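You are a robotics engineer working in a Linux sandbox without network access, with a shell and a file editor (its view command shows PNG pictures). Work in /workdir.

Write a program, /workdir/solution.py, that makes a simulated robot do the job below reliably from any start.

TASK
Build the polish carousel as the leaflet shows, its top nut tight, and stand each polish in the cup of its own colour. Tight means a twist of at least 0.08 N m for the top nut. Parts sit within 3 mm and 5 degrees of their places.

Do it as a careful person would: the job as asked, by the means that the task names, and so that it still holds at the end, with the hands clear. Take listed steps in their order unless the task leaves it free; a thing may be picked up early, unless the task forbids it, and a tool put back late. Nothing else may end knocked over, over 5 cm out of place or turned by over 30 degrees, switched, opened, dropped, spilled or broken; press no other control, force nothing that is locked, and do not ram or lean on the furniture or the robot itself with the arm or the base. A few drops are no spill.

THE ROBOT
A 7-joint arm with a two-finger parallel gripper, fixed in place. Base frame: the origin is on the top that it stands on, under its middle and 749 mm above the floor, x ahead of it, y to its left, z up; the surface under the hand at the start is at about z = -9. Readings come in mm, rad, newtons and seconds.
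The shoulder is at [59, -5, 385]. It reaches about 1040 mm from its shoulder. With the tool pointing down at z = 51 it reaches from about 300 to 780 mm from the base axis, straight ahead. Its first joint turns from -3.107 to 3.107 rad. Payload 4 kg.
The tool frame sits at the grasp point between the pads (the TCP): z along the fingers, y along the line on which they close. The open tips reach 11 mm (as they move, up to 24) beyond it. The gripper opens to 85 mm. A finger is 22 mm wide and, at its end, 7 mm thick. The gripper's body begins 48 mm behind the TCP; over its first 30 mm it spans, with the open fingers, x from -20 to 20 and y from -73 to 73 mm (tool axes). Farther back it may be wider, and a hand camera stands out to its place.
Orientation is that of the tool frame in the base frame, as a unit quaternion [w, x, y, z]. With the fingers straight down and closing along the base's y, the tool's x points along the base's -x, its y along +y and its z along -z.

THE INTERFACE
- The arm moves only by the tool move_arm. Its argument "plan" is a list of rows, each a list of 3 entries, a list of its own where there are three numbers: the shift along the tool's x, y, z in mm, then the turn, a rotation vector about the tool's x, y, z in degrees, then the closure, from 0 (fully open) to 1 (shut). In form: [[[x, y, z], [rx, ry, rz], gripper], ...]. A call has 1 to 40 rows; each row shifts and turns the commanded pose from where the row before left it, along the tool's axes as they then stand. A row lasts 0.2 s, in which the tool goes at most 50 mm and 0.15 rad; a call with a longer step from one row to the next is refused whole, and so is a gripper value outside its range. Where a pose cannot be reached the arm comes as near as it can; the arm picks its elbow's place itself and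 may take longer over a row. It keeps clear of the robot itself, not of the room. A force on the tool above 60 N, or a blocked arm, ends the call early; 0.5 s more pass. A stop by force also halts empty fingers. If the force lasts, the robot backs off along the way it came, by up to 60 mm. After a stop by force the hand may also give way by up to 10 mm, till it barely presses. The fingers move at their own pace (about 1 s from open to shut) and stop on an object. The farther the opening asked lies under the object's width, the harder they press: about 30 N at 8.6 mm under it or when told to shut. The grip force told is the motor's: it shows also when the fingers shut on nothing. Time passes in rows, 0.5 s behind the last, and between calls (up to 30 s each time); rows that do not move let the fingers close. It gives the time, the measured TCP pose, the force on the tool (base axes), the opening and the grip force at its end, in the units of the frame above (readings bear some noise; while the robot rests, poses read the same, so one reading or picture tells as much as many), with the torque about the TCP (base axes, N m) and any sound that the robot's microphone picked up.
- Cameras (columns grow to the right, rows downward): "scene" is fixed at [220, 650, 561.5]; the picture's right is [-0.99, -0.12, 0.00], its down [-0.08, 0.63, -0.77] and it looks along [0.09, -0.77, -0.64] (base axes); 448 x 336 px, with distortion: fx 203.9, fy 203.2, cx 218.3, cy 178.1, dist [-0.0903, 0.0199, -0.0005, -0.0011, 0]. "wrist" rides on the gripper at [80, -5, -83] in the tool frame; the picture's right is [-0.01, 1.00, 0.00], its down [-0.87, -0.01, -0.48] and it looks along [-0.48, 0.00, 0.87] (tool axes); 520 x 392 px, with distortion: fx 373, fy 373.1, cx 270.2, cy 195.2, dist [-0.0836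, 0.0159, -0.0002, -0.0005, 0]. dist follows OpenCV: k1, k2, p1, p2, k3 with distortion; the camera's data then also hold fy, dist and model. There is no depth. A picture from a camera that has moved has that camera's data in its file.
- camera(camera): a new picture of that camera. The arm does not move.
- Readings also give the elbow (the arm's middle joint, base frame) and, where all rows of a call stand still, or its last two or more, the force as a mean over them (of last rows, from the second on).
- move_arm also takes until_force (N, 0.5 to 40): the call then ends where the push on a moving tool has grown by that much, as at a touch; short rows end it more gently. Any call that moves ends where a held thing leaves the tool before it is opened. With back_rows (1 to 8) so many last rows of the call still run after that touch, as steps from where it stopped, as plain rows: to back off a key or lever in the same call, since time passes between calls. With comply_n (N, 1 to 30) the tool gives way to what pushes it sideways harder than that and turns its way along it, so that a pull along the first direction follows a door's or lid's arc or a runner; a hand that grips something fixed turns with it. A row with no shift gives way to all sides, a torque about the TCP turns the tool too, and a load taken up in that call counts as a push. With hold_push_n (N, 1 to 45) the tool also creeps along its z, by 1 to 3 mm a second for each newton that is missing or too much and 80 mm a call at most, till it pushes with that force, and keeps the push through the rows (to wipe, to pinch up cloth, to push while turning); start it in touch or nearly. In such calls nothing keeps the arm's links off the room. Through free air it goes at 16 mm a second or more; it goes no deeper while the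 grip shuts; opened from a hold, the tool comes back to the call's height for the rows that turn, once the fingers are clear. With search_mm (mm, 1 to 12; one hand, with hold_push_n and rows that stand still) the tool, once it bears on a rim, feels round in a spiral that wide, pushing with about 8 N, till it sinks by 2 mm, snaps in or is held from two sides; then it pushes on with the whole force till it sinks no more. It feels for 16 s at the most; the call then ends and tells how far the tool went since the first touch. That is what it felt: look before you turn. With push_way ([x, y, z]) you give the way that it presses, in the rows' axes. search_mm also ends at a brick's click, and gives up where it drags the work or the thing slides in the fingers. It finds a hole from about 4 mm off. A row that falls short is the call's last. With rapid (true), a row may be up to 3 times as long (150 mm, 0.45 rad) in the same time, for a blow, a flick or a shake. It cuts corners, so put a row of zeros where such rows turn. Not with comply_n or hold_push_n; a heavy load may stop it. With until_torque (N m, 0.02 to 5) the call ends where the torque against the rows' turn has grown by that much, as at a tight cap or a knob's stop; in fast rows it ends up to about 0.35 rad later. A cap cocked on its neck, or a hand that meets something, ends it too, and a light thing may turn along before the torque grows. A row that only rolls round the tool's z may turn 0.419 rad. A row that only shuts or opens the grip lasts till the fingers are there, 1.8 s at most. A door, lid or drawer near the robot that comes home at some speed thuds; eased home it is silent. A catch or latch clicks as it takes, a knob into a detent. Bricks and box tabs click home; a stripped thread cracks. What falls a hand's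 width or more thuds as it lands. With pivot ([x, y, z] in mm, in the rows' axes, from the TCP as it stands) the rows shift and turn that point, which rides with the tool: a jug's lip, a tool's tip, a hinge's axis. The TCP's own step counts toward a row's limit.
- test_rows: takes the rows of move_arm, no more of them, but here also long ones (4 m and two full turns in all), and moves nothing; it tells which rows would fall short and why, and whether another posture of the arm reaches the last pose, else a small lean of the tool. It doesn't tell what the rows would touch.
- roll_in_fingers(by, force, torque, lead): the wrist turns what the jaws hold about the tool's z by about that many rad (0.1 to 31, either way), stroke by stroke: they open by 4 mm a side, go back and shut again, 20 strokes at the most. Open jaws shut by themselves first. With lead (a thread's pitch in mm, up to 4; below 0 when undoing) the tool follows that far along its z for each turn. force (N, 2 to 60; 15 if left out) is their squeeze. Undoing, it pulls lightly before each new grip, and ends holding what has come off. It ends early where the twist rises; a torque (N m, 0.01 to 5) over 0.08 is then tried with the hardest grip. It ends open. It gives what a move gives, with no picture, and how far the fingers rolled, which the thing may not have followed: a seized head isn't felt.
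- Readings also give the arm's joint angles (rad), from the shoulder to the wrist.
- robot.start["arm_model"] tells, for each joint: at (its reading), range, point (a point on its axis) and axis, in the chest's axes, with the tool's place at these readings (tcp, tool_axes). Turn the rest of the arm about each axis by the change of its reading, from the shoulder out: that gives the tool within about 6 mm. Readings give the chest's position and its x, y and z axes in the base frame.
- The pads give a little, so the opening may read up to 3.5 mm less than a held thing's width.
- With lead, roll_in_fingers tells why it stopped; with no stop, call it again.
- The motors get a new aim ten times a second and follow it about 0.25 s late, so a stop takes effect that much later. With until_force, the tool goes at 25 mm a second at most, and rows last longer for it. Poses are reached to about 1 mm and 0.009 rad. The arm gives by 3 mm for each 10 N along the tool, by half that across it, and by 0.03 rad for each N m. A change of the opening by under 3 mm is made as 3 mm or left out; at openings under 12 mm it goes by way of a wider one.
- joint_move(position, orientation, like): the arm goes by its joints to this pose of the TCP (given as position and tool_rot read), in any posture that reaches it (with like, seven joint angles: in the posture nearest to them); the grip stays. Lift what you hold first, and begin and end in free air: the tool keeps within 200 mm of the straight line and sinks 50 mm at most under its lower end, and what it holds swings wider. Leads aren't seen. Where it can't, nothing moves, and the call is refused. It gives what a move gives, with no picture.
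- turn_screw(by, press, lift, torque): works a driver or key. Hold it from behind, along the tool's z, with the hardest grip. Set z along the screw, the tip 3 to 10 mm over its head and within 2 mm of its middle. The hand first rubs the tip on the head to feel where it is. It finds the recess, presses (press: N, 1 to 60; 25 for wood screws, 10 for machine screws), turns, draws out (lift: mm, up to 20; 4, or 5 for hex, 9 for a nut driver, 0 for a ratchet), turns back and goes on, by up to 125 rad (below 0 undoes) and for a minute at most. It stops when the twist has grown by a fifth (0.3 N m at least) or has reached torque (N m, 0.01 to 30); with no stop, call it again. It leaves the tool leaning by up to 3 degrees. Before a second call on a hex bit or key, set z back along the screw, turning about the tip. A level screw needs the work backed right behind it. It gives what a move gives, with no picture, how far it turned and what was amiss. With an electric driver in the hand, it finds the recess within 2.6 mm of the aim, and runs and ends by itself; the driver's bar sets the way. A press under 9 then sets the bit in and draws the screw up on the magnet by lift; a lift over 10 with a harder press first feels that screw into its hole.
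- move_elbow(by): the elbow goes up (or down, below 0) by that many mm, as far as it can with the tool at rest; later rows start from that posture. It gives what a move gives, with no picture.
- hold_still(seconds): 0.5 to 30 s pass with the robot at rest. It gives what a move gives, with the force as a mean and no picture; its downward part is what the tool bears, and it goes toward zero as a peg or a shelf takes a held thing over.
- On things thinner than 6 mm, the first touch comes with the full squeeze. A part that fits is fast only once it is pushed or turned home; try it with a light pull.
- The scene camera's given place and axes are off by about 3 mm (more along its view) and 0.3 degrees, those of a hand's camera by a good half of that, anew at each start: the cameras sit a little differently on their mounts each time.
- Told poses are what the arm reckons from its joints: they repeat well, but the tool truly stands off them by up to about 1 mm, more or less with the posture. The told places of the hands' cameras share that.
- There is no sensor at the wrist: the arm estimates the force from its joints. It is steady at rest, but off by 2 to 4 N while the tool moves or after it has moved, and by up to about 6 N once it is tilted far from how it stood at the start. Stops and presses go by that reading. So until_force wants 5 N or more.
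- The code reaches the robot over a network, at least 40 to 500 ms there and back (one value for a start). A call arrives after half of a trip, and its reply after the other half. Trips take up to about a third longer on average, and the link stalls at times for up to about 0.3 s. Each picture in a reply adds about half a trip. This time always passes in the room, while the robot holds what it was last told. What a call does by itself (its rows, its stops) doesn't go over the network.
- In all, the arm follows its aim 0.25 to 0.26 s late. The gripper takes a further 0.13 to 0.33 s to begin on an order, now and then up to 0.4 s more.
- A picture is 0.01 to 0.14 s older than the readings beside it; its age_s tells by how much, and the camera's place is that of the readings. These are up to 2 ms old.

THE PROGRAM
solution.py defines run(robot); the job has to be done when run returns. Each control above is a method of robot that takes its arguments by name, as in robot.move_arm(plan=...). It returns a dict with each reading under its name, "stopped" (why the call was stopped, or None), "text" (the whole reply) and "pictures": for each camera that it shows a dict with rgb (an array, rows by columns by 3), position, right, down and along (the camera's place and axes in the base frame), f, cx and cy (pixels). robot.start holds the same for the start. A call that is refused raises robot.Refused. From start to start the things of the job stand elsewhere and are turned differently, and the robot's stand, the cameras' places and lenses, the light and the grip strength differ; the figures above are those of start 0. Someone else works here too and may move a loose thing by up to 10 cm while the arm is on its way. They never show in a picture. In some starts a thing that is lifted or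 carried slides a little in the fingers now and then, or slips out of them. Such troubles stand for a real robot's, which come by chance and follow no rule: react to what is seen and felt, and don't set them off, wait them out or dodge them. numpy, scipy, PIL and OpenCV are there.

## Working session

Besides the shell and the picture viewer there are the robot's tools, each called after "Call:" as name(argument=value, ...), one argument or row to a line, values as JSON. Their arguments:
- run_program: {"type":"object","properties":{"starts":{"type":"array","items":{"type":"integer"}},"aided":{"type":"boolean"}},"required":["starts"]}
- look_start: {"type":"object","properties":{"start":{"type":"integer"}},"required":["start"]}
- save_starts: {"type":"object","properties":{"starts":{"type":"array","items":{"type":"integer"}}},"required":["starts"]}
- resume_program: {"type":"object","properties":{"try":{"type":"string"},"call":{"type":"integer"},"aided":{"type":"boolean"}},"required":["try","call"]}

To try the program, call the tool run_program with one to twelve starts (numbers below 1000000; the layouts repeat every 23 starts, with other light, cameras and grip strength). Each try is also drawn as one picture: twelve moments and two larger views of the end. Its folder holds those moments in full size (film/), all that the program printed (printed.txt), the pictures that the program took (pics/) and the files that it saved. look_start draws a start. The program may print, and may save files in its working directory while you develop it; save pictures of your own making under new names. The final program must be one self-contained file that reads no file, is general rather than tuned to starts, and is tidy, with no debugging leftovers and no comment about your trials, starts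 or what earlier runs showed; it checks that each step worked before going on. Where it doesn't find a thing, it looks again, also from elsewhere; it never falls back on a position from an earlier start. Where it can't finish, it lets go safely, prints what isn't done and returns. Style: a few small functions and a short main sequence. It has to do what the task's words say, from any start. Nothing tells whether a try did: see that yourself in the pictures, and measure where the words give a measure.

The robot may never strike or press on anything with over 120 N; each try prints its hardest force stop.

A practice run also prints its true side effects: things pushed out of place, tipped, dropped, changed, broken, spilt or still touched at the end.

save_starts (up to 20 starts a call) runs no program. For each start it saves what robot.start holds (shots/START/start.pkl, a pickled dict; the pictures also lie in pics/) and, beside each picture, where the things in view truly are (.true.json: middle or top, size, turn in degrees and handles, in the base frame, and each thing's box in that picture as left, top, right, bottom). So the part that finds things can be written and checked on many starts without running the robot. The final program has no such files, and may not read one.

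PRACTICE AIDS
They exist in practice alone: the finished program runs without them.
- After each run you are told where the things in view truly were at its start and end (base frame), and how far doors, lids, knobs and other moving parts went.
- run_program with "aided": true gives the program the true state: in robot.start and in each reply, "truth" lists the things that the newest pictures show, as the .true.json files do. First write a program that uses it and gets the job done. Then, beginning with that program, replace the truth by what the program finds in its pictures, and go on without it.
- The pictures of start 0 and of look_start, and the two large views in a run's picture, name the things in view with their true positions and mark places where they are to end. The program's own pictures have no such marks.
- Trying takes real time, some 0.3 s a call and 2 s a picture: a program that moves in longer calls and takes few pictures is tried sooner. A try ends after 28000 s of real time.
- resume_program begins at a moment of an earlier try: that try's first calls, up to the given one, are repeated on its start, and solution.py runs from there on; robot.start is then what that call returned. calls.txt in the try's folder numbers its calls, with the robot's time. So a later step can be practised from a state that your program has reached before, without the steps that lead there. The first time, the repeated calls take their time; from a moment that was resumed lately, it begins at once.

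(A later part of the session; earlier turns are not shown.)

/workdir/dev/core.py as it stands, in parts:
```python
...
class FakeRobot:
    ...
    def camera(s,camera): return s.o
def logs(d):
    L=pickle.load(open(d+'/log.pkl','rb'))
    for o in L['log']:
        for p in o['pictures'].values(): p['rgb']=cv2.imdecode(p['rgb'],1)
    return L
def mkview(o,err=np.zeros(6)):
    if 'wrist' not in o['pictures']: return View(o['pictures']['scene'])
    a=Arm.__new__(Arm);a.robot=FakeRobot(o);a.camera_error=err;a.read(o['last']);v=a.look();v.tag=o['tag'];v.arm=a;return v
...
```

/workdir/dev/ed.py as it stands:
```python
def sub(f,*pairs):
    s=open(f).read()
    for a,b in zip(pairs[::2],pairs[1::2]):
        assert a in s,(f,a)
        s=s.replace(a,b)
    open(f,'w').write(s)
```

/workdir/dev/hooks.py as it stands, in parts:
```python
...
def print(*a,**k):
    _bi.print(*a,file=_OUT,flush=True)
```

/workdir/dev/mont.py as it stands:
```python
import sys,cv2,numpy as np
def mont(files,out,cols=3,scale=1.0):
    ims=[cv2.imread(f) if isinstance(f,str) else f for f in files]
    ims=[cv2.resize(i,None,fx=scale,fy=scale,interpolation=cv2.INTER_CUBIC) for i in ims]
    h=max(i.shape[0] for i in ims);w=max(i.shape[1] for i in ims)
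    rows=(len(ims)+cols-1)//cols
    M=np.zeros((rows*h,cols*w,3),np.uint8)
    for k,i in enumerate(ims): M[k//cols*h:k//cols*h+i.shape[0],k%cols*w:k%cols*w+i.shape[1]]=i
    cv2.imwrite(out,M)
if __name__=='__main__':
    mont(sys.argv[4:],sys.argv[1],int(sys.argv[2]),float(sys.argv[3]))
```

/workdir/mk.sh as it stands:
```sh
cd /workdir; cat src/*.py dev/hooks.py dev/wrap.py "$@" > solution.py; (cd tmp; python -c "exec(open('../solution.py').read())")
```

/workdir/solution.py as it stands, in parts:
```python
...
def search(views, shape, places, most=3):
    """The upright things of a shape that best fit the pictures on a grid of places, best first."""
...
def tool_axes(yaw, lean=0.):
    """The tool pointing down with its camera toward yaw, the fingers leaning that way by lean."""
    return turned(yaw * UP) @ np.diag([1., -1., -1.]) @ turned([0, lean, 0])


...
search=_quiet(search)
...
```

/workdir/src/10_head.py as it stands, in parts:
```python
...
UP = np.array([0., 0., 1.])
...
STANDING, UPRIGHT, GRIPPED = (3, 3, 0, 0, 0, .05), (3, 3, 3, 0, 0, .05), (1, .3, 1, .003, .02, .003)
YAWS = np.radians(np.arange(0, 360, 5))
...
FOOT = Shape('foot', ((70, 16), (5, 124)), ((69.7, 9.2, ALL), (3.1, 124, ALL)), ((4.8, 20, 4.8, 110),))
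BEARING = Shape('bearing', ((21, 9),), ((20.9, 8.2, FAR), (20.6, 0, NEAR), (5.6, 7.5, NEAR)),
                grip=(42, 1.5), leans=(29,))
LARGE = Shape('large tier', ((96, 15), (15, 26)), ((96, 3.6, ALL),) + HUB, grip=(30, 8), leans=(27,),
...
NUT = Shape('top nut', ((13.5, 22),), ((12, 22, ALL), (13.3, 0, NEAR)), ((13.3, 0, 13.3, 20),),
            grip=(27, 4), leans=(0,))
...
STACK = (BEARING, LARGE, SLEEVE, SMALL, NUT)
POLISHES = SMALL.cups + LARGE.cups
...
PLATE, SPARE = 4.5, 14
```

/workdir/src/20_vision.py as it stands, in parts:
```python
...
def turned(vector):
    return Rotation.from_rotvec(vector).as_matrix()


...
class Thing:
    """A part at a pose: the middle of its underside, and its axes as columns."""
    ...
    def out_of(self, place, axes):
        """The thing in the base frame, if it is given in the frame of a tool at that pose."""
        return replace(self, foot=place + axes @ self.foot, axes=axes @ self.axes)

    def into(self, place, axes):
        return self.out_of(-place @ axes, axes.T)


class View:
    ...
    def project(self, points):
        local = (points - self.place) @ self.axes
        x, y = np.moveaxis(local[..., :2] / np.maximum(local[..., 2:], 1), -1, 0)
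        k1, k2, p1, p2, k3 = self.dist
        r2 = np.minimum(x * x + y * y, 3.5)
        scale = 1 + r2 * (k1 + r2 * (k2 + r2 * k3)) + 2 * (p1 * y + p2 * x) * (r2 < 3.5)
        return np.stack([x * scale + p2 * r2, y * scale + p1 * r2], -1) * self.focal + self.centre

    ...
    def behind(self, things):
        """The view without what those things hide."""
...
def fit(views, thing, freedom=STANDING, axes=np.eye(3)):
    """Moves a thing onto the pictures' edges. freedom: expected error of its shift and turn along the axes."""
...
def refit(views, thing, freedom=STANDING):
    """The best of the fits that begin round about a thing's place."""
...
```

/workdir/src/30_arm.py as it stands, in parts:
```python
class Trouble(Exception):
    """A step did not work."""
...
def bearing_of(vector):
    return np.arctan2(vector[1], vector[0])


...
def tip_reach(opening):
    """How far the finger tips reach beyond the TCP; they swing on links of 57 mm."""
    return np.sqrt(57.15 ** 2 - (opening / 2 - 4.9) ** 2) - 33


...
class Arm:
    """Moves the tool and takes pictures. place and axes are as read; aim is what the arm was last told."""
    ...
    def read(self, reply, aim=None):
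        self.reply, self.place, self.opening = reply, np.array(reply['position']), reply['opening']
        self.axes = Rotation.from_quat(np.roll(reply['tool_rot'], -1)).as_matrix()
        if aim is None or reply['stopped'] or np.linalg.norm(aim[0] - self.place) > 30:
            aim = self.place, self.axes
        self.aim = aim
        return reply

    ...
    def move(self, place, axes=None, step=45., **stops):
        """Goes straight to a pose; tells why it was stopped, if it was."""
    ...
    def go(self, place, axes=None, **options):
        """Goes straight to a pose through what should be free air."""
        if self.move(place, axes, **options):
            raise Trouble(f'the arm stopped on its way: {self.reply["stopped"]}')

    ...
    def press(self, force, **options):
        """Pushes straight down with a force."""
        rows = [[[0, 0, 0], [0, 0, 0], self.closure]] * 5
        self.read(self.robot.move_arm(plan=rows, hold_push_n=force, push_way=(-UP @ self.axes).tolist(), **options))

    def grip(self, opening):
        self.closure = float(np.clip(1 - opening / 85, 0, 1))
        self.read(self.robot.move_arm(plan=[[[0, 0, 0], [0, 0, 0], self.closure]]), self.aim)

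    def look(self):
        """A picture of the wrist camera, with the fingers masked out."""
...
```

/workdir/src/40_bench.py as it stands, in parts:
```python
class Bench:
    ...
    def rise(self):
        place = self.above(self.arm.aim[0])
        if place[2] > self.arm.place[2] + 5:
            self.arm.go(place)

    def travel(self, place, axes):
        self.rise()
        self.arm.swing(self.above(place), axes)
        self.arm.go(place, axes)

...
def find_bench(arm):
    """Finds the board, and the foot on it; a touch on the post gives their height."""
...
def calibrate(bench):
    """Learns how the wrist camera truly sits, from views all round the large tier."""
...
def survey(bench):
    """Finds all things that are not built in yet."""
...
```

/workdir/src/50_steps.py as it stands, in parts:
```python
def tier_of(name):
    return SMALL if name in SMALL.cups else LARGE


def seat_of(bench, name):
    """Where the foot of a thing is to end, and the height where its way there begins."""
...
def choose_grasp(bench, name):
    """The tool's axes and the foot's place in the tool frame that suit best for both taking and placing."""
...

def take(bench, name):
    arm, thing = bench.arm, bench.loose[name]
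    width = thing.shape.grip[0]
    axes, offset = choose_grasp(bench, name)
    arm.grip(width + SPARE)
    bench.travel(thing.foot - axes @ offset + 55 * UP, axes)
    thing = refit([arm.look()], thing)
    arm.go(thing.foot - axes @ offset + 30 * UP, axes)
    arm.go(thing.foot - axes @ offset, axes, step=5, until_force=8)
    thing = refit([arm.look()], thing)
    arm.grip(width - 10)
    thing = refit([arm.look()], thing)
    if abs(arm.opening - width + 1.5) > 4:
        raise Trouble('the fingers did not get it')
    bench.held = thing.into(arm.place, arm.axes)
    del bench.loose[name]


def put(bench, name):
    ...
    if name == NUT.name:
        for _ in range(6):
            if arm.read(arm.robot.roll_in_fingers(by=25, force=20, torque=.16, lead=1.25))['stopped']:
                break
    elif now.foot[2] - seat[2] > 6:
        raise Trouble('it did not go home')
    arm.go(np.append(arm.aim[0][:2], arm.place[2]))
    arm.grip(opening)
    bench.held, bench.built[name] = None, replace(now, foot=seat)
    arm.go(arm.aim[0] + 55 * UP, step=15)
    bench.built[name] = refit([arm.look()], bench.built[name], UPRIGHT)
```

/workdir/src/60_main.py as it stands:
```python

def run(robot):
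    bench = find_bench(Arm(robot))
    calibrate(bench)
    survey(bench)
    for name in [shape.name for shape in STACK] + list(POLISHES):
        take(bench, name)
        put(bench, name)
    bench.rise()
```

```bash
cd /workdir && python - <<'E'
import sys;sys.path.insert(0,'dev')
from ed import sub
sub('src/10_head.py',"leans=(29,)","leans=(32,)")
s=open('src/50_steps.py').read()
s=s[:s.index('def take(')]+'''def seen_again(bench, name):
    """Takes a close look at a loose thing and notes where it stands."""
    thing = refit([bench.arm.look()], bench.loose[name])
    if thing.score < .3:
        raise Trouble('it is not where it was')
    bench.loose[name] = thing
    return thing


def take(bench, name):
    arm = bench.arm
    width = bench.loose[name].shape.grip[0]
    axes, offset = choose_grasp(bench, name)
    arm.grip(width + SPARE)
    bench.travel(bench.loose[name].foot - axes @ offset + 55 * UP, axes)
    place = seen_again(bench, name).foot - axes @ offset
    arm.go(place + 35 * UP, axes)
    arm.go(place, axes, step=5, until_force=8)
    thing = seen_again(bench, name)
    arm.grip(width - 10)
    if abs(arm.opening - width + 1.5) > 4:
        raise Trouble('the fingers did not get it')
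    bench.held = thing.into(arm.place, arm.axes)
    del bench.loose[name]


def push_home(bench, seat):
    """Pushes the tight bearing down the post with the finger tips, one on each side of it."""
    arm = bench.arm
    home = seat + BEARING.height * UP - arm.aim[1] @ [-11, 0, tip_reach(18)]
    arm.go(np.append(home[:2], arm.place[2] + 14))
    arm.grip(18)
    for _ in range(6):
        height = arm.place[2]
        arm.move(arm.aim[0] - (max(height - home[2], 0) + 3) * UP, step=4)
        print('SEAT push', (arm.place - home).round(1), arm.reply['wrist_force'])
        if height - arm.place[2] < 1:
            break
    gap = arm.place[2] - home[2]
    arm.go(np.append(home[:2], arm.place[2] + 10), step=10)
    arm.grip(BEARING.grip[0] + SPARE)
    if gap > 2:
        raise Trouble('it did not go home')


def put(bench, name):
    arm, held = bench.arm, bench.held
    opening = held.shape.grip[0] + SPARE
    seat, mouth = seat_of(bench, name)
    all_axes = [turned((bench.front + yaw) * UP) @ held.axes.T for yaw in YAWS]
    efforts = bench.efforts([(seat - axes @ held.foot, axes) for axes in all_axes], opening,
                            [] if name in POLISHES else bench.built)
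    axes = all_axes[0 if held.shape.cups else efforts.argmin()]
    bench.travel(np.append(seat[:2], mouth + 25) - axes @ held.foot, axes)
    view = arm.look()
    seen = fit([view], held.out_of(arm.place, arm.axes))
    fit([view], seen, GRIPPED, arm.axes)
    held = seen.into(arm.place, arm.axes)
    base = tier_of(name).name if name in POLISHES else FOOT.name
    if name in POLISHES or name == BEARING.name:
        over = [seen] + [thing for thing in bench.built.values() if thing.foot[2] > bench.built[base].foot[2]]
        bench.built[base] = refit([view.behind(over)], bench.built[base])
    seat, mouth = seat_of(bench, name)
    arm.go(np.append(seat[:2], mouth + 4) - axes @ held.foot, axes, step=8)
    for _ in range(3):
        arm.move(np.append(arm.aim[0][:2], (seat - axes @ held.foot)[2] - 4), axes, step=3, until_force=8)
        now = held.out_of(arm.place, arm.axes)
        print('SEAT', name, (now.foot - seat).round(1), 'h', round(now.foot[2] - bench.middle[2], 1))
        if now.foot[2] < (mouth - 2.5 if held.shape in (BEARING, NUT) else seat[2] + 2):
            break
        arm.press(10, search_mm=3)
    else:
        raise Trouble('it did not go home')
    arm.go(np.append(arm.aim[0][:2], arm.place[2]))
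    if name == NUT.name:
        for _ in range(6):
            if arm.read(arm.robot.roll_in_fingers(by=25, force=20, torque=.16, lead=1.25))['stopped']:
                break
    arm.grip(opening)
    bench.held, bench.built[name] = None, replace(now, foot=seat)
    if name == BEARING.name:
        push_home(bench, seat)
    arm.go(arm.aim[0] + 55 * UP, step=15)
    refit([arm.look()], bench.built[name], UPRIGHT)
'''
open('src/50_steps.py','w').write(s)
sub('src/50_steps.py',"replace(now, foot=seat)","Thing(held.shape, seat, turned(bearing_of(now.axes[:, 0]) * UP))")
open('src/60_main.py','w').write('''

def run(robot):
    bench = find_bench(Arm(robot))
    calibrate(bench)
    survey(bench)
    for name in [shape.name for shape in STACK] + list(POLISHES):
        try:
            take(bench, name)
            put(bench, name)
        except Trouble:
            bench.arm.look()
            robot.camera(camera='scene')
            bench.held = None
            bench.arm.grip(50)
            survey(bench)
            take(bench, name)
            put(bench, name)
    bench.rise()
''')
E
sh mk.sh
```

```text
(no output)
```

Call:
run_program(
  starts=[105,106,107,108,109,110],
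  aided=true,
)

```text
start 105: the program ran to its end; ended at 167 s after 98 calls; force stops 3, the hardest at 64 N; side effects: none; picture: runs/015_start105/film.png
truly, at the start (base frame, mm): bronze bearing middle [599.0, 10.0, 13.0], turned 137.0 degrees; spacer sleeve middle [598.0, 85.0, 26.0], turned 118.0 degrees; red display polish middle [588.0, 541.0, 44.0], turned -137.0 degrees; orange display polish middle [506.0, 556.0, 44.0], turned 104.0 degrees; yellow display polish middle [554.0, 488.0, 44.0], turned -114.0 degrees; green display polish middle [335.0, 573.0, 44.0], turned 121.0 degrees; teal display polish middle [562.0, 589.0, 44.0], turned 109.0 degrees; blue display polish middle [355.0, 481.0, 44.0], turned 139.0 degrees; purple display polish middle [413.0, 523.0, 44.0], turned 80.0 degrees; pink display polish middle [476.0, 647.0, 44.0], turned -137.0 degrees; large tier middle [441.0, 60.0, 22.0], turned 118.0 degrees; white display polish middle [411.0, 675.0, 44.0], turned -28.0 degrees; grey display polish middle [441.0, 477.0, 44.0], turned 114.0 degrees; black display polish middle [439.0, 590.0, 44.0], turned -78.0 degrees; brown display polish middle [574.0, 662.0, 44.0], turned 164.0 degrees; gold display polish middle [513.0, 512.0, 44.0], turned 100.0 degrees
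truly, at the end (base frame, mm): bronze bearing middle [432.0, 291.0, 118.0], turned 176.0 degrees; spacer sleeve middle [598.0, 85.0, 26.0], turned 118.0 degrees; red display polish middle [588.0, 541.0, 44.0], turned -137.0 degrees; orange display polish middle [506.0, 556.0, 44.0], turned 104.0 degrees; yellow display polish middle [554.0, 488.0, 44.0], turned -114.0 degrees; green display polish middle [335.0, 573.0, 44.0], turned 121.0 degrees; teal display polish middle [562.0, 589.0, 44.0], turned 109.0 degrees; blue display polish middle [355.0, 481.0, 44.0], turned 139.0 degrees; purple display polish middle [413.0, 523.0, 44.0], turned 80.0 degrees; pink display polish middle [476.0, 647.0, 44.0], turned -137.0 degrees; large tier middle [441.0, 60.0, 22.0], turned 118.0 degrees; white display polish middle [411.0, 675.0, 44.0], turned -28.0 degrees; grey display polish middle [441.0, 477.0, 44.0], turned 114.0 degrees; black display polish middle [439.0, 590.0, 44.0], turned -78.0 degrees; brown display polish middle [574.0, 662.0, 44.0], turned 164.0 degrees; gold display polish middle [513.0, 512.0, 44.0], turned 100.0 degrees
#73 put bearing: it did not go home
py", line 713, in put
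    push_home(bench, seat)
    ~~~~~~~~~^^^^^^^^^^^^^
  File "solution.py", line 674, in push_home
    raise Trouble('it did not go home')
<run_path>.Trouble: it did not go home

During handling of the above exception, another exception occurred:

Traceback (most recent call last):
  File "solution.py", line 813, in run
    try: _run(spy)
         ~~~~^^^^^
  File "solution.py", line 732, in run
    take(bench, name)
    ~~~~^^^^^^^^^^^^^
  File "solution.py", line 798, in g
    try: return f(bench,*a,**k)
                ~^^^^^^^^^^^^^^
  File "solution.py", line 643, in take
    width = bench.loose[name].shape.grip[0]
            ~~~~~~~~~~~^^^^^^
KeyError: 'bearing'

start 106: the program ran to its end; ended at 170 s after 97 calls; force stops 5, the hardest at 74 N; side effects: none; picture: runs/015_start106/film.png
truly, at the start (base frame, mm): bronze bearing middle [804.0, -71.0, 8.0], turned -85.0 degrees; spacer sleeve middle [750.0, -52.0, 20.0], turned 154.0 degrees; red display polish middle [283.0, 209.0, 39.0], turned -3.0 degrees; orange display polish middle [325.0, 363.0, 39.0], turned -75.0 degrees; yellow display polish middle [358.0, 308.0, 39.0], turned 83.0 degrees; green display polish middle [482.0, 277.0, 39.0], turned 51.0 degrees; teal display polish middle [397.0, 416.0, 39.0], turned -66.0 degrees; blue display polish middle [352.0, 257.0, 39.0], turned 57.0 degrees; purple display polish middle [314.0, 272.0, 39.0], turned -45.0 degrees; pink display polish middle [311.0, 153.0, 39.0], turned -175.0 degrees; large tier middle [641.0, -132.0, 16.0], turned 154.0 degrees; white display polish middle [433.0, 327.0, 39.0], turned -64.0 degrees; grey display polish middle [365.0, 194.0, 39.0], turned -73.0 degrees; black display polish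 middle [277.0, 320.0, 39.0], turned 42.0 degrees; brown display polish middle [443.0, 373.0, 39.0], turned -16.0 degrees; gold display polish middle [434.0, 254.0, 39.0], turned 114.0 degrees
truly, at the end (base frame, mm): bronze bearing middle [511.0, 103.0, 112.0], turned -104.0 degrees; spacer sleeve middle [750.0, -52.0, 20.0], turned 154.0 degrees; red display polish middle [283.0, 209.0, 39.0], turned -3.0 degrees; orange display polish middle [325.0, 363.0, 39.0], turned -75.0 degrees; yellow display polish middle [358.0, 308.0, 39.0], turned 83.0 degrees; green display polish middle [482.0, 277.0, 39.0], turned 51.0 degrees; teal display polish middle [397.0, 416.0, 39.0], turned -66.0 degrees; blue display polish middle [352.0, 257.0, 39.0], turned 57.0 degrees; purple display polish middle [314.0, 272.0, 39.0], turned -45.0 degrees; pink display polish middle [312.0, 153.0, 39.0], turned -175.0 degrees; large tier middle [641.0, -132.0, 16.0], turned 154.0 degrees; white display polish middle [433.0, 327.0, 39.0], turned -64.0 degrees; grey display polish middle [365.0, 194.0, 39.0], turned -73.0 degrees; black display polish middle [277.0, 320.0, 39.0], turned 42.0 degrees; brown display polish middle [443.0, 373.0, 39.0], turned -16.0 degrees; gold display polish middle [434.0, 254.0, 39.0], turned 114.0 degrees
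#72 put bearing: it did not go home
py", line 713, in put
    push_home(bench, seat)
    ~~~~~~~~~^^^^^^^^^^^^^
  File "solution.py", line 674, in push_home
    raise Trouble('it did not go home')
<run_path>.Trouble: it did not go home

During handling of the above exception, another exception occurred:

Traceback (most recent call last):
  File "solution.py", line 813, in run
    try: _run(spy)
         ~~~~^^^^^
  File "solution.py", line 732, in run
    take(bench, name)
    ~~~~^^^^^^^^^^^^^
  File "solution.py", line 798, in g
    try: return f(bench,*a,**k)
                ~^^^^^^^^^^^^^^
  File "solution.py", line 643, in take
    width = bench.loose[name].shape.grip[0]
            ~~~~~~~~~~~^^^^^^
KeyError: 'bearing'

start 107: the program ran to its end; ended at 208 s after 99 calls; force stops 4, the hardest at 64 N; side effects: none; picture: runs/015_start107/film.png
truly, at the start (base frame, mm): bronze bearing middle [591.0, -1.0, 13.0], turned -158.0 degrees; spacer sleeve middle [556.0, 70.0, 26.0], turned -137.0 degrees; red display polish middle [380.0, 532.0, 44.0], turned 73.0 degrees; orange display polish middle [533.0, 481.0, 44.0], turned 54.0 degrees; yellow display polish middle [403.0, 649.0, 44.0], turned 155.0 degrees; green display polish middle [375.0, 462.0, 44.0], turned 165.0 degrees; teal display polish middle [505.0, 658.0, 44.0], turned -180.0 degrees; blue display polish middle [454.0, 491.0, 44.0], turned -175.0 degrees; purple display polish middle [375.0, 601.0, 44.0], turned 138.0 degrees; pink display polish middle [467.0, 546.0, 44.0], turned 76.0 degrees; large tier middle [417.0, 47.0, 22.0], turned 120.0 degrees; white display polish middle [508.0, 599.0, 44.0], turned -9.0 degrees; grey display polish middle [312.0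, 565.0, 44.0], turned -169.0 degrees; black display polish middle [322.0, 463.0, 44.0], turned -106.0 degrees; brown display polish middle [430.0, 619.0, 44.0], turned 169.0 degrees; gold display polish middle [551.0, 533.0, 44.0], turned -94.0 degrees
truly, at the end (base frame, mm): bronze bearing middle [398.0, 279.0, 117.0], turned -151.0 degrees; spacer sleeve middle [556.0, 70.0, 26.0], turned -137.0 degrees; red display polish middle [380.0, 532.0, 44.0], turned 73.0 degrees; orange display polish middle [533.0, 481.0, 44.0], turned 54.0 degrees; yellow display polish middle [403.0, 649.0, 44.0], turned 155.0 degrees; green display polish middle [375.0, 462.0, 44.0], turned 165.0 degrees; teal display polish middle [505.0, 658.0, 44.0], turned -180.0 degrees; blue display polish middle [454.0, 491.0, 44.0], turned -175.0 degrees; purple display polish middle [375.0, 601.0, 44.0], turned 138.0 degrees; pink display polish middle [467.0, 546.0, 44.0], turned 76.0 degrees; large tier middle [417.0, 47.0, 22.0], turned 120.0 degrees; white display polish middle [508.0, 599.0, 44.0], turned -9.0 degrees; grey display polish middle [312.0, 565.0, 44.0], turned -169.0 degrees; black display polish middle [322.0, 463.0, 44.0], turned -106.0 degrees; brown display polish middle [430.0, 619.0, 44.0], turned 169.0 degrees; gold display polish middle [551.0, 533.0, 44.0], turned -94.0 degrees
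#74 put bearing: it did not go home
py", line 713, in put
    push_home(bench, seat)
    ~~~~~~~~~^^^^^^^^^^^^^
  File "solution.py", line 674, in push_home
    raise Trouble('it did not go home')
<run_path>.Trouble: it did not go home

During handling of the above exception, another exception occurred:

Traceback (most recent call last):
  File "solution.py", line 813, in run
    try: _run(spy)
         ~~~~^^^^^
  File "solution.py", line 732, in run
    take(bench, name)
    ~~~~^^^^^^^^^^^^^
  File "solution.py", line 798, in g
    try: return f(bench,*a,**k)
                ~^^^^^^^^^^^^^^
  File "solution.py", line 643, in take
    width = bench.loose[name].shape.grip[0]
            ~~~~~~~~~~~^^^^^^
KeyError: 'bearing'

start 108: the program ran to its end; ended at 191 s after 99 calls; force stops 5, the hardest at 65 N; side effects: none; picture: runs/015_start108/film.png
truly, at the start (base frame, mm): bronze bearing middle [796.0, -70.0, 12.0], turned 99.0 degrees; spacer sleeve middle [754.0, -11.0, 24.0], turned 146.0 degrees; red display polish middle [496.0, 312.0, 43.0], turned 174.0 degrees; orange display polish middle [458.0, 327.0, 43.0], turned -10.0 degrees; yellow display polish middle [312.0, 232.0, 43.0], turned 23.0 degrees; green display polish middle [401.0, 431.0, 43.0], turned 69.0 degrees; teal display polish middle [371.0, 323.0, 43.0], turned -154.0 degrees; blue display polish middle [339.0, 194.0, 43.0], turned 0.0 degrees; purple display polish middle [322.0, 281.0, 43.0], turned -51.0 degrees; pink display polish middle [293.0, 336.0, 43.0], turned -135.0 degrees; large tier middle [651.0, -118.0, 20.0], turned 154.0 degrees; white display polish middle [433.0, 379.0, 43.0], turned 33.0 degrees; grey display polish middle [409.0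, 273.0, 43.0], turned -18.0 degrees; black display polish middle [408.0, 217.0, 43.0], turned -166.0 degrees; brown display polish middle [368.0, 372.0, 43.0], turned 55.0 degrees; gold display polish middle [352.0, 240.0, 43.0], turned -69.0 degrees
truly, at the end (base frame, mm): bronze bearing middle [467.0, 104.0, 117.0], turned 91.0 degrees; spacer sleeve middle [754.0, -11.0, 24.0], turned 146.0 degrees; red display polish middle [496.0, 312.0, 43.0], turned 174.0 degrees; orange display polish middle [458.0, 327.0, 43.0], turned -10.0 degrees; yellow display polish middle [312.0, 232.0, 43.0], turned 23.0 degrees; green display polish middle [401.0, 431.0, 43.0], turned 69.0 degrees; teal display polish middle [371.0, 323.0, 43.0], turned -154.0 degrees; blue display polish middle [339.0, 194.0, 43.0], turned 0.0 degrees; purple display polish middle [322.0, 281.0, 43.0], turned -51.0 degrees; pink display polish middle [293.0, 336.0, 43.0], turned -135.0 degrees; large tier middle [651.0, -118.0, 20.0], turned 154.0 degrees; white display polish middle [433.0, 379.0, 43.0], turned 33.0 degrees; grey display polish middle [409.0, 273.0, 43.0], turned -18.0 degrees; black display polish middle [408.0, 217.0, 43.0], turned -166.0 degrees; brown display polish middle [368.0, 372.0, 43.0], turned 55.0 degrees; gold display polish middle [352.0, 240.0, 43.0], turned -69.0 degrees
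#74 put bearing: it did not go home
py", line 713, in put
    push_home(bench, seat)
    ~~~~~~~~~^^^^^^^^^^^^^
  File "solution.py", line 674, in push_home
    raise Trouble('it did not go home')
<run_path>.Trouble: it did not go home

During handling of the above exception, another exception occurred:

Traceback (most recent call last):
  File "solution.py", line 813, in run
    try: _run(spy)
         ~~~~^^^^^
  File "solution.py", line 732, in run
    take(bench, name)
    ~~~~^^^^^^^^^^^^^
  File "solution.py", line 798, in g
    try: return f(bench,*a,**k)
                ~^^^^^^^^^^^^^^
  File "solution.py", line 643, in take
    width = bench.loose[name].shape.grip[0]
            ~~~~~~~~~~~^^^^^^
KeyError: 'bearing'

start 109: the program ran to its end; ended at 184 s after 99 calls; force stops 6, the hardest at 71 N; side effects: none; picture: runs/015_start109/film.png
truly, at the start (base frame, mm): bronze bearing middle [792.0, -165.0, 14.0], turned -69.0 degrees; spacer sleeve middle [744.0, -115.0, 26.0], turned 90.0 degrees; red display polish middle [348.0, 177.0, 45.0], turned -31.0 degrees; orange display polish middle [381.0, 237.0, 45.0], turned 108.0 degrees; yellow display polish middle [364.0, 131.0, 45.0], turned -103.0 degrees; green display polish middle [280.0, 207.0, 45.0], turned -29.0 degrees; teal display polish middle [437.0, 257.0, 45.0], turned 99.0 degrees; blue display polish middle [314.0, 303.0, 45.0], turned -82.0 degrees; purple display polish middle [348.0, 374.0, 45.0], turned -48.0 degrees; pink display polish middle [252.0, 266.0, 45.0], turned -36.0 degrees; large tier middle [626.0, -200.0, 22.0], turned 154.0 degrees; white display polish middle [411.0, 290.0, 45.0], turned 50.0 degrees; grey display polish middle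 [470.0, 199.0, 45.0], turned -179.0 degrees; black display polish middle [392.0, 187.0, 45.0], turned -154.0 degrees; brown display polish middle [314.0, 89.0, 45.0], turned 104.0 degrees; gold display polish middle [294.0, 167.0, 45.0], turned -11.0 degrees
truly, at the end (base frame, mm): bronze bearing middle [473.0, 63.0, 118.0], turned -61.0 degrees; red display polish middle [348.0, 177.0, 45.0], turned -31.0 degrees; orange display polish middle [381.0, 237.0, 45.0], turned 108.0 degrees; yellow display polish middle [364.0, 131.0, 45.0], turned -103.0 degrees; green display polish middle [280.0, 207.0, 45.0], turned -29.0 degrees; teal display polish middle [437.0, 257.0, 45.0], turned 99.0 degrees; blue display polish middle [314.0, 303.0, 45.0], turned -82.0 degrees; purple display polish middle [348.0, 374.0, 45.0], turned -48.0 degrees; pink display polish middle [252.0, 266.0, 45.0], turned -36.0 degrees; large tier middle [626.0, -200.0, 22.0], turned 154.0 degrees; white display polish middle [412.0, 290.0, 45.0], turned 50.0 degrees; grey display polish middle [470.0, 199.0, 45.0], turned -179.0 degrees; black display polish middle [392.0, 187.0, 45.0], turned -154.0 degrees; brown display polish middle [314.0, 89.0, 45.0], turned 104.0 degrees; gold display polish middle [294.0, 167.0, 45.0], turned -11.0 degrees; top nut middle [471.0, -113.0, 20.0], turned 129.0 degrees
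#74 put bearing: it did not go home
py", line 713, in put
    push_home(bench, seat)
    ~~~~~~~~~^^^^^^^^^^^^^
  File "solution.py", line 674, in push_home
    raise Trouble('it did not go home')
<run_path>.Trouble: it did not go home

During handling of the above exception, another exception occurred:

Traceback (most recent call last):
  File "solution.py", line 813, in run
    try: _run(spy)
         ~~~~^^^^^
  File "solution.py", line 732, in run
    take(bench, name)
    ~~~~^^^^^^^^^^^^^
  File "solution.py", line 798, in g
    try: return f(bench,*a,**k)
                ~^^^^^^^^^^^^^^
  File "solution.py", line 643, in take
    width = bench.loose[name].shape.grip[0]
            ~~~~~~~~~~~^^^^^^
KeyError: 'bearing'

start 110: the program ran to its end; ended at 185 s after 95 calls; force stops 2, the hardest at 65 N; side effects: none; picture: runs/015_start110/film.png
truly, at the start (base frame, mm): bronze bearing middle [795.0, 26.0, 11.0], turned -51.0 degrees; spacer sleeve middle [749.0, 58.0, 24.0], turned 8.0 degrees; red display polish middle [282.0, 167.0, 42.0], turned 29.0 degrees; orange display polish middle [378.0, 385.0, 42.0], turned -177.0 degrees; yellow display polish middle [248.0, 279.0, 42.0], turned 81.0 degrees; green display polish middle [289.0, 433.0, 42.0], turned 122.0 degrees; teal display polish middle [336.0, 348.0, 42.0], turned -54.0 degrees; blue display polish middle [267.0, 352.0, 42.0], turned 98.0 degrees; purple display polish middle [423.0, 347.0, 42.0], turned -37.0 degrees; pink display polish middle [258.0, 234.0, 42.0], turned -58.0 degrees; large tier middle [661.0, -43.0, 20.0], turned 166.0 degrees; white display polish middle [325.0, 409.0, 42.0], turned 53.0 degrees; grey display polish middle [224.0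, 362.0, 42.0], turned 36.0 degrees; black display polish middle [312.0, 252.0, 42.0], turned -78.0 degrees; brown display polish middle [346.0, 309.0, 42.0], turned 2.0 degrees; gold display polish middle [333.0, 217.0, 42.0], turned 138.0 degrees
truly, at the end (base frame, mm): bronze bearing middle [486.0, 161.0, 116.0], turned -47.0 degrees; spacer sleeve middle [749.0, 58.0, 24.0], turned 8.0 degrees; orange display polish middle [378.0, 385.0, 42.0], turned -177.0 degrees; yellow display polish middle [248.0, 279.0, 42.0], turned 81.0 degrees; green display polish middle [289.0, 433.0, 42.0], turned 122.0 degrees; teal display polish middle [336.0, 348.0, 42.0], turned -54.0 degrees; blue display polish middle [267.0, 352.0, 42.0], turned 98.0 degrees; purple display polish middle [423.0, 347.0, 42.0], turned -37.0 degrees; pink display polish middle [258.0, 234.0, 42.0], turned -58.0 degrees; large tier middle [661.0, -43.0, 20.0], turned 166.0 degrees; white display polish middle [325.0, 409.0, 42.0], turned 53.0 degrees; grey display polish middle [224.0, 362.0, 42.0], turned 36.0 degrees; black display polish middle [312.0, 252.0, 42.0], turned -78.0 degrees; brown display polish middle [346.0, 309.0, 42.0], turned 2.0 degrees; gold display polish middle [333.0, 217.0, 42.0], turned 138.0 degrees; small tier middle [663.0, 133.0, 20.0], turned 166.0 degrees
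#70 put bearing: it did not go home
py", line 713, in put
    push_home(bench, seat)
    ~~~~~~~~~^^^^^^^^^^^^^
  File "solution.py", line 674, in push_home
    raise Trouble('it did not go home')
<run_path>.Trouble: it did not go home

During handling of the above exception, another exception occurred:

Traceback (most recent call last):
  File "solution.py", line 813, in run
    try: _run(spy)
         ~~~~^^^^^
  File "solution.py", line 732, in run
    take(bench, name)
    ~~~~^^^^^^^^^^^^^
  File "solution.py", line 798, in g
    try: return f(bench,*a,**k)
                ~^^^^^^^^^^^^^^
  File "solution.py", line 643, in take
    width = bench.loose[name].shape.grip[0]
            ~~~~~~~~~~~^^^^^^
KeyError: 'bearing'
```

```bash
cd /workdir && for s in 106 110; do echo "--- $s"; sed -n '/SEAT bearing/,/== survey/p' runs/015_start$s/trace.txt | sed "s/move_arm //; s/'//g; s/, /,/g" | cut -c1-250; done; python - <<'E'
import sys;sys.path.insert(0,'dev')
from core import *
ims=[]
for r,ix in (('015_start106',(13,14,15)),('015_start110',(13,14,15)),('014_start105',(13,15,16)),('013_start104',(13,15,16))):
    L=logs('runs/'+r)
    for i in ix:
        o=L['log'][i];v=mkview(o,L['extra']['err']);t=[t for t in o['truth'] if 'bearing' in t['name']][0]
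        c=v.project(np.array(t['centre']));im=cv2.getRectSubPix(o['pictures']['wrist']['rgb'],(130,130),tuple(map(float,c)))[:,:,::-1]
        ims.append((255*(im/255.)**.6).astype(np.uint8))
mont(ims,'tmp/a.png',6,2)
E
```

```text
--- 106
SEAT bearing [ 0.7  0.  93.7] h 109.7
  #62 {plan: 1} t=121.3 p=[506.3,105.2,139.9] F=[1.8,-1.9,1.0] Mz=-0.02 w=41.0  
  #63 {plan: 1} t=122.4 p=[505.7,104.2,139.9] F=[1.6,-1.1,0.6] Mz=-0.11 w=55.9  
  #64 {plan: 1} t=123.2 p=[506.3,103.1,153.6] F=[0.9,-1.8,-1.2] Mz=-0.13 w=55.9  
  #65 {plan: 1} t=124.7 p=[506.1,103.2,153.8] F=[0.4,-1.6,-0.8] Mz=-0.1 w=17.9  
  #66 {plan: 26} t=127.5 p=[510.8,103.9,142.7] F=[0.4,-1.8,3.6] Mz=0.0 w=15.2 stopped in row 12: the force on the tool passed its limit at 66 N (the readings are from after the stop); the commanded pose is now the measured one {stops so far: 1,the ha
SEAT push [ 3.9  0.  88. ] [0.4,-1.8,3.6]
  #67 {plan: 23} t=129.7 p=[513.9,104.2,141.6] F=[0.8,-1.4,1.5] Mz=-0.12 w=15.2 stopped in row 8: the force on the tool passed its limit at 74 N (the readings are from after the stop); the commanded pose is now the measured one {stops so far: 2,the h
SEAT push [ 7.   0.3 86.9] [0.8,-1.4,1.5]
  #68 {plan: 23} t=132.0 p=[517.2,103.2,140.1] F=[-0.5,-2.9,3.3] Mz=-0.12 w=15.2 stopped in row 9: the force on the tool passed its limit at 66 N (the readings are from after the stop); the commanded pose is now the measured one {stops so far: 3,the 
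SEAT push [10.3 -0.7 85.4] [-0.5,-2.9,3.3]
  #69 {plan: 23} t=134.2 p=[519.4,102.8,139.1] F=[-0.4,-1.6,2.2] Mz=-0.18 w=15.2 stopped in row 9: the force on the tool passed its limit at 71 N (the readings are from after the stop); the commanded pose is now the measured one {stops so far: 4,the 
SEAT push [12.5 -1.1 84.4] [-0.4,-1.6,2.2]
  #70 {plan: 22} t=136.6 p=[519.9,104.1,138.7] F=[-0.1,-2.0,4.6] Mz=-0.08 w=18.6 stopped in row 8: the force on the tool passed its limit at 70 N (the readings are from after the stop); the commanded pose is now the measured one {stops so far: 5,the 
SEAT push [13.   0.2 84. ] [-0.1,-2.0,4.6]
  #71 {plan: 2} t=137.5 p=[506.5,104.1,149.5] F=[2.1,-1.9,-1.9] Mz=-0.16 w=18.2  {stops so far: 5,the hardest at 74 N}
  #72 {plan: 1} t=138.9 p=[506.7,104.1,149.4] F=[2.1,-1.9,-1.9] Mz=-0.17 w=56.2  {stops so far: 5,the hardest at 74 N}
TROUBLE it did not go home
      TRUE bronze bearing [511.0,103.0,112.0] d 45 tilt 15
  #73 pic 15 wrist
  #74 pic 16 scene
  #75 {plan: 1} t=140.2 p=[506.6,104.1,149.4] F=[2.1,-1.9,-1.9] Mz=-0.16 w=50.5  {stops so far: 5,the hardest at 74 N}
== survey
--- 110
SEAT bearing [-0.2  0.1 93.9] h 109.9
  #63 {plan: 1} t=134.2 p=[480.3,162.5,143.2] F=[2.5,-0.5,-3.0] Mz=-0.05 w=38.6  
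  #64 {plan: 1} t=135.6 p=[480.3,162.4,143.2] F=[2.8,-0.4,-2.9] Mz=-0.07 w=56.2  
  #65 {plan: 1} t=136.6 p=[483.2,161.7,157.0] F=[0.6,0.8,-1.1] Mz=-0.21 w=56.2  
  #66 {plan: 1} t=138.2 p=[483.1,161.3,157.0] F=[0.6,0.9,-1.4] Mz=-0.2 w=17.9  
  #67 {plan: 26} t=141.1 p=[485.3,161.6,147.1] F=[0.4,1.6,-0.8] Mz=-0.26 w=14.4 stopped in row 11: the force on the tool passed its limit at 65 N (the readings are from after the stop); the commanded pose is now the measured one {stops so far: 1,the 
SEAT push [ 2.2 -0.4 88.9] [0.4,1.6,-0.8]
  #68 {plan: 23} t=143.5 p=[486.5,163.1,146.7] F=[0.1,0.7,4.6] Mz=-0.24 w=14.4 stopped in row 8: the force on the tool passed its limit at 65 N (the readings are from after the stop); the commanded pose is now the measured one {stops so far: 2,the ha
SEAT push [ 3.4  1.1 88.5] [0.1,0.7,4.6]
  #69 {plan: 2} t=144.7 p=[482.9,162.6,155.1] F=[1.4,0.6,-1.9] Mz=-0.27 w=18.3  {stops so far: 2,the hardest at 65 N}
  #70 {plan: 1} t=146.6 p=[483.0,162.5,155.0] F=[1.4,0.5,-1.9] Mz=-0.26 w=56.6  {stops so far: 2,the hardest at 65 N}
TROUBLE it did not go home
      TRUE bronze bearing [486.0,161.0,116.0] d 44 tilt 17
  #71 pic 15 wrist
  #72 pic 16 scene
  #73 {plan: 1} t=148.9 p=[483.0,162.5,155.0] F=[1.4,0.5,-1.9] Mz=-0.26 w=50.3  {stops so far: 2,the hardest at 65 N}
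== survey
```

View /workdir/tmp/a.png

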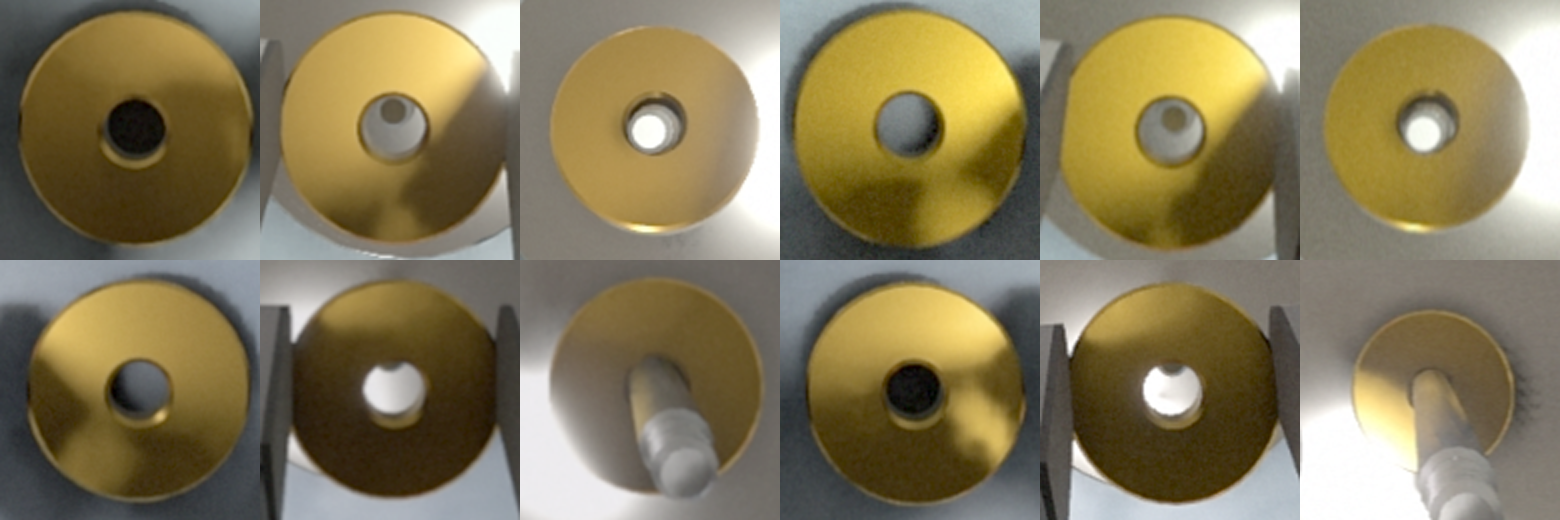

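```bash
cd /workdir && grep -h 'refit foot' runs/015_start1{07,09,10}/trace.txt | cut -c1-60; grep -n 'w=5[56]' runs/015_start10[79]/trace.txt | cut -c1-60 | grep '#6[0-9]'; cat > tmp/x.py <<'E'
def run(robot):
    robot.start['pictures']=robot.camera(camera='wrist')['pictures']
    arm=Arm(robot);arm.closure=1-56/85
    F=min((np.array(f) for f in FEET),key=lambda f:np.linalg.norm(f-arm.place))
    def P(t,ref): r=arm.reply;print(t,((arm.place+arm.axes@ref-F)@tool_axes(yaw)*[1,-1,-1]).round(1),(np.array(r['wrist_force'])@tool_axes(yaw)*[1,-1,-1]).round(),r['opening'],(r['stopped'] or '')[:30])
    def T(): print([(t['centre'],t.get('tilt')) for t in robot.camera(camera='wrist')['truth'] if 'bearing' in t['name']])
    yaw=bearing_of(arm.axes[:,0]);T()
    arm.go(arm.place+20*UP);arm.go(F+(119+24+4)*UP,tool_axes(yaw));arm.grip(18)
    for i in range(6):
        arm.move(arm.aim[0]-11*UP,step=3);P('v',[0,0,24])
    T()
    arm.go(arm.place+8*UP);h=arm.place[2]-24
    R=tool_axes(yaw,np.radians(31));arm.go(np.r_[F[:2],h]-R@[-11,0,24],R)
    for i in range(8):
        s=arm.move(arm.aim[0]-9*UP,step=3);P('l',[-11,0,24])
        if s: break
    T()
E
python - <<'E'
import re
F=[]
for s in (105,106,107,108,109,110):
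    t=open(f'/workdir/runs/015_start{s}/trace.txt').read().split('== put bearing')[1]
    F.append(eval(re.search(r'refit foot S s=\S+ at=(\[.*?\])',t).group(1)))
open('/workdir/tmp/feet.py','w').write(f'\nFEET={F}\n')
E
cat src/[1-3]*.py tmp/feet.py tmp/x.py > solution.py
```

```text
    refit foot U s=0.67 at=[444.8, 316.8, 11.0] dtool=[1.5, 
    refit foot S s=0.45 at=[443.5, 315.7, 8.8] dtool=[-1.3, 
    refit foot S s=0.59 at=[443.8, 314.9, 8.8] dtool=[-0.3, 
    refit foot S s=0.04 at=[447.8, 315.9, 8.8] dtool=[3.7, -
    refit foot U s=0.70 at=[501.4, 40.3, 8.1] dtool=[0.3, -0
    refit foot S s=0.45 at=[499.3, 38.0, 9.6] dtool=[-3.1, 0
    refit foot S s=0.59 at=[498.6, 37.2, 9.6] dtool=[0.1, 1.
    refit foot S s=0.06 at=[494.2, 37.8, 9.6] dtool=[-3.0, -
    refit foot U s=0.65 at=[489.2, 161.2, 6.2] dtool=[-0.2, 
    refit foot S s=0.42 at=[486.5, 161.3, 7.1] dtool=[-1.7, 
    refit foot S s=0.63 at=[486.2, 160.8, 7.1] dtool=[0.0, 0
    refit foot S s=0.37 at=[486.8, 161.2, 7.1] dtool=[0.7, 0
runs/015_start107/trace.txt:81:  #64 move_arm {'plan': 1} t=
runs/015_start107/trace.txt:82:  #65 move_arm {'plan': 1} t=
runs/015_start109/trace.txt:81:  #64 move_arm {'plan': 1} t=
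runs/015_start109/trace.txt:82:  #65 move_arm {'plan': 1} t=
```

Call:
resume_program(
  try="015_start110",
  call=64,
  aided=true,
)

```text
start 110: the program ran to its end; ended at 167 s after 22 calls; force stops 1, the hardest at 60 N; side effects: carousel bearing is still touched; picture: runs/016_start110/film.png
truly, at the start (base frame, mm): bronze bearing middle [795.0, 26.0, 11.0], turned -51.0 degrees; spacer sleeve middle [749.0, 58.0, 24.0], turned 8.0 degrees; red display polish middle [282.0, 167.0, 42.0], turned 29.0 degrees; orange display polish middle [378.0, 385.0, 42.0], turned -177.0 degrees; yellow display polish middle [248.0, 279.0, 42.0], turned 81.0 degrees; green display polish middle [289.0, 433.0, 42.0], turned 122.0 degrees; teal display polish middle [336.0, 348.0, 42.0], turned -54.0 degrees; blue display polish middle [267.0, 352.0, 42.0], turned 98.0 degrees; purple display polish middle [423.0, 347.0, 42.0], turned -37.0 degrees; pink display polish middle [258.0, 234.0, 42.0], turned -58.0 degrees; large tier middle [661.0, -43.0, 20.0], turned 166.0 degrees; white display polish middle [325.0, 409.0, 42.0], turned 53.0 degrees; grey display polish middle [224.0, 362.0, 42.0], turned 36.0 degrees; black display polish middle [312.0, 252.0, 42.0], turned -78.0 degrees; brown display polish middle [346.0, 309.0, 42.0], turned 2.0 degrees; gold display polish middle [333.0, 217.0, 42.0], turned 138.0 degrees
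truly, at the end (base frame, mm): bronze bearing middle [487.0, 161.0, 27.0], turned -46.0 degrees; spacer sleeve middle [749.0, 58.0, 24.0], turned 8.0 degrees; red display polish middle [282.0, 167.0, 42.0], turned 29.0 degrees; orange display polish middle [378.0, 385.0, 42.0], turned -177.0 degrees; yellow display polish middle [248.0, 279.0, 42.0], turned 81.0 degrees; green display polish middle [289.0, 433.0, 42.0], turned 122.0 degrees; teal display polish middle [336.0, 348.0, 42.0], turned -54.0 degrees; blue display polish middle [267.0, 352.0, 42.0], turned 98.0 degrees; purple display polish middle [423.0, 347.0, 42.0], turned -37.0 degrees; pink display polish middle [258.0, 234.0, 42.0], turned -58.0 degrees; large tier middle [661.0, -43.0, 20.0], turned 166.0 degrees; white display polish middle [325.0, 409.0, 42.0], turned 53.0 degrees; grey display polish middle [224.0, 362.0, 42.0], turned 36.0 degrees; black display polish middle [312.0, 252.0, 42.0], turned -78.0 degrees; brown display polish middle [347.0, 309.0, 42.0], turned 2.0 degrees; gold display polish middle [333.0, 217.0, 42.0], turned 138.0 degrees
[([486.0, 160.0, 121.0], 0)]
v [  0.3   0.6 119. ] [-2. -1. 14.] 17.9 
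v [  0.7   1.7 113.1] [-4. -2. 25.] 18.3 
v [  0.7   1.8 102.2] [-5. -3. 26.] 18.3 
v [ 0.7  2.  91. ] [-4. -3. 27.] 18.3 
v [ 0.9  1.8 80. ] [-5. -1. 26.] 18.3 
v [ 0.7  1.9 68.8] [-5. -2. 26.] 18.3 
[([487.0, 161.0, 71.0], 1)]
l [-0.   0.5 69. ] [1. 0. 8.] 17.6 
l [ 0.3  0.4 68.2] [-5.  0. 26.] 17.9 
l [ 0.2  0.4 59.3] [-2.  1. 28.] 17.9 
l [ 0.5  0.6 50.6] [-3.  0. 26.] 17.9 
l [ 0.4  0.6 41.8] [-4.  0. 27.] 18.3 
l [ 0.7  0.6 33.3] [-5.  0. 27.] 18.3 
l [-0.1  0.8 25.4] [ 0.  2. -1.] 17.9 stopped in row 4: the force on
[([487.0, 161.0, 27.0], 0)]
```

Call:
resume_program(
  try="015_start107",
  call=64,
  aided=true,
)

```text
start 107: the program ran to its end; ended at 182 s after 23 calls; force stops 0; side effects: carousel bearing is still touched; picture: runs/017_start107/film.png
truly, at the start (base frame, mm): bronze bearing middle [591.0, -1.0, 13.0], turned -158.0 degrees; spacer sleeve middle [556.0, 70.0, 26.0], turned -137.0 degrees; red display polish middle [380.0, 532.0, 44.0], turned 73.0 degrees; orange display polish middle [533.0, 481.0, 44.0], turned 54.0 degrees; yellow display polish middle [403.0, 649.0, 44.0], turned 155.0 degrees; green display polish middle [375.0, 462.0, 44.0], turned 165.0 degrees; teal display polish middle [505.0, 658.0, 44.0], turned -180.0 degrees; blue display polish middle [454.0, 491.0, 44.0], turned -175.0 degrees; purple display polish middle [375.0, 601.0, 44.0], turned 138.0 degrees; pink display polish middle [467.0, 546.0, 44.0], turned 76.0 degrees; large tier middle [417.0, 47.0, 22.0], turned 120.0 degrees; white display polish middle [508.0, 599.0, 44.0], turned -9.0 degrees; grey display polish middle [312.0, 565.0, 44.0], turned -169.0 degrees; black display polish middle [322.0, 463.0,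 44.0], turned -106.0 degrees; brown display polish middle [430.0, 619.0, 44.0], turned 169.0 degrees; gold display polish middle [551.0, 533.0, 44.0], turned -94.0 degrees
truly, at the end (base frame, mm): bronze bearing middle [445.0, 316.0, 29.0], turned -163.0 degrees; spacer sleeve middle [556.0, 70.0, 26.0], turned -137.0 degrees; red display polish middle [380.0, 532.0, 44.0], turned 73.0 degrees; orange display polish middle [533.0, 481.0, 44.0], turned 54.0 degrees; yellow display polish middle [403.0, 649.0, 44.0], turned 155.0 degrees; green display polish middle [375.0, 462.0, 44.0], turned 165.0 degrees; teal display polish middle [505.0, 658.0, 44.0], turned -180.0 degrees; blue display polish middle [454.0, 491.0, 44.0], turned -175.0 degrees; purple display polish middle [375.0, 601.0, 44.0], turned 138.0 degrees; pink display polish middle [467.0, 546.0, 44.0], turned 76.0 degrees; large tier middle [417.0, 47.0, 22.0], turned 120.0 degrees; white display polish middle [508.0, 599.0, 44.0], turned -9.0 degrees; grey display polish middle [312.0, 565.0, 44.0], turned -169.0 degrees; black display polish middle [322.0, 463.0, 44.0], turned -106.0 degrees; brown display polish middle [430.0, 619.0, 44.0], turned 169.0 degrees; gold display polish middle [551.0, 533.0, 44.0], turned -94.0 degrees
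[([443.0, 315.0, 123.0], 0)]
v [ 6.000e-01 -1.000e-01  1.189e+02] [-6.  1. 17.] 18.1 
v [  1.4   0.2 114.4] [-8.  2. 28.] 18.5 
v [  1.4   0.3 103.2] [-11.   1.  30.] 18.5 
v [ 1.2  0.  92. ] [-9. -1. 29.] 18.5 
v [ 1.4  0.3 80.2] [-11.   1.  27.] 18.5 
v [ 1.6  0.4 68.9] [-9.  1. 28.] 18.5 
[([444.0, 316.0, 73.0], 0)]
l [ 0.4 -0.1 68.9] [-5.  1.  9.] 18.1 
l [ 0.7 -0.  68.3] [-11.   1.  26.] 18.1 
l [ 0.7  0.1 63. ] [-12.   3.  34.] 18.5 
l [ 1.   0.  53.2] [-12.   1.  32.] 18.5 
l [ 1.   0.  45.6] [-12.   2.  33.] 18.5 
l [ 1.1  0.2 34.9] [-12.   2.  32.] 18.5 
l [ 0.8  0.3 28. ] [-13.   1.  37.] 18.5 
l [ 1.2  0.  24.4] [-15.   2.  46.] 18.5 
[([445.0, 316.0, 29.0], 0)]
```

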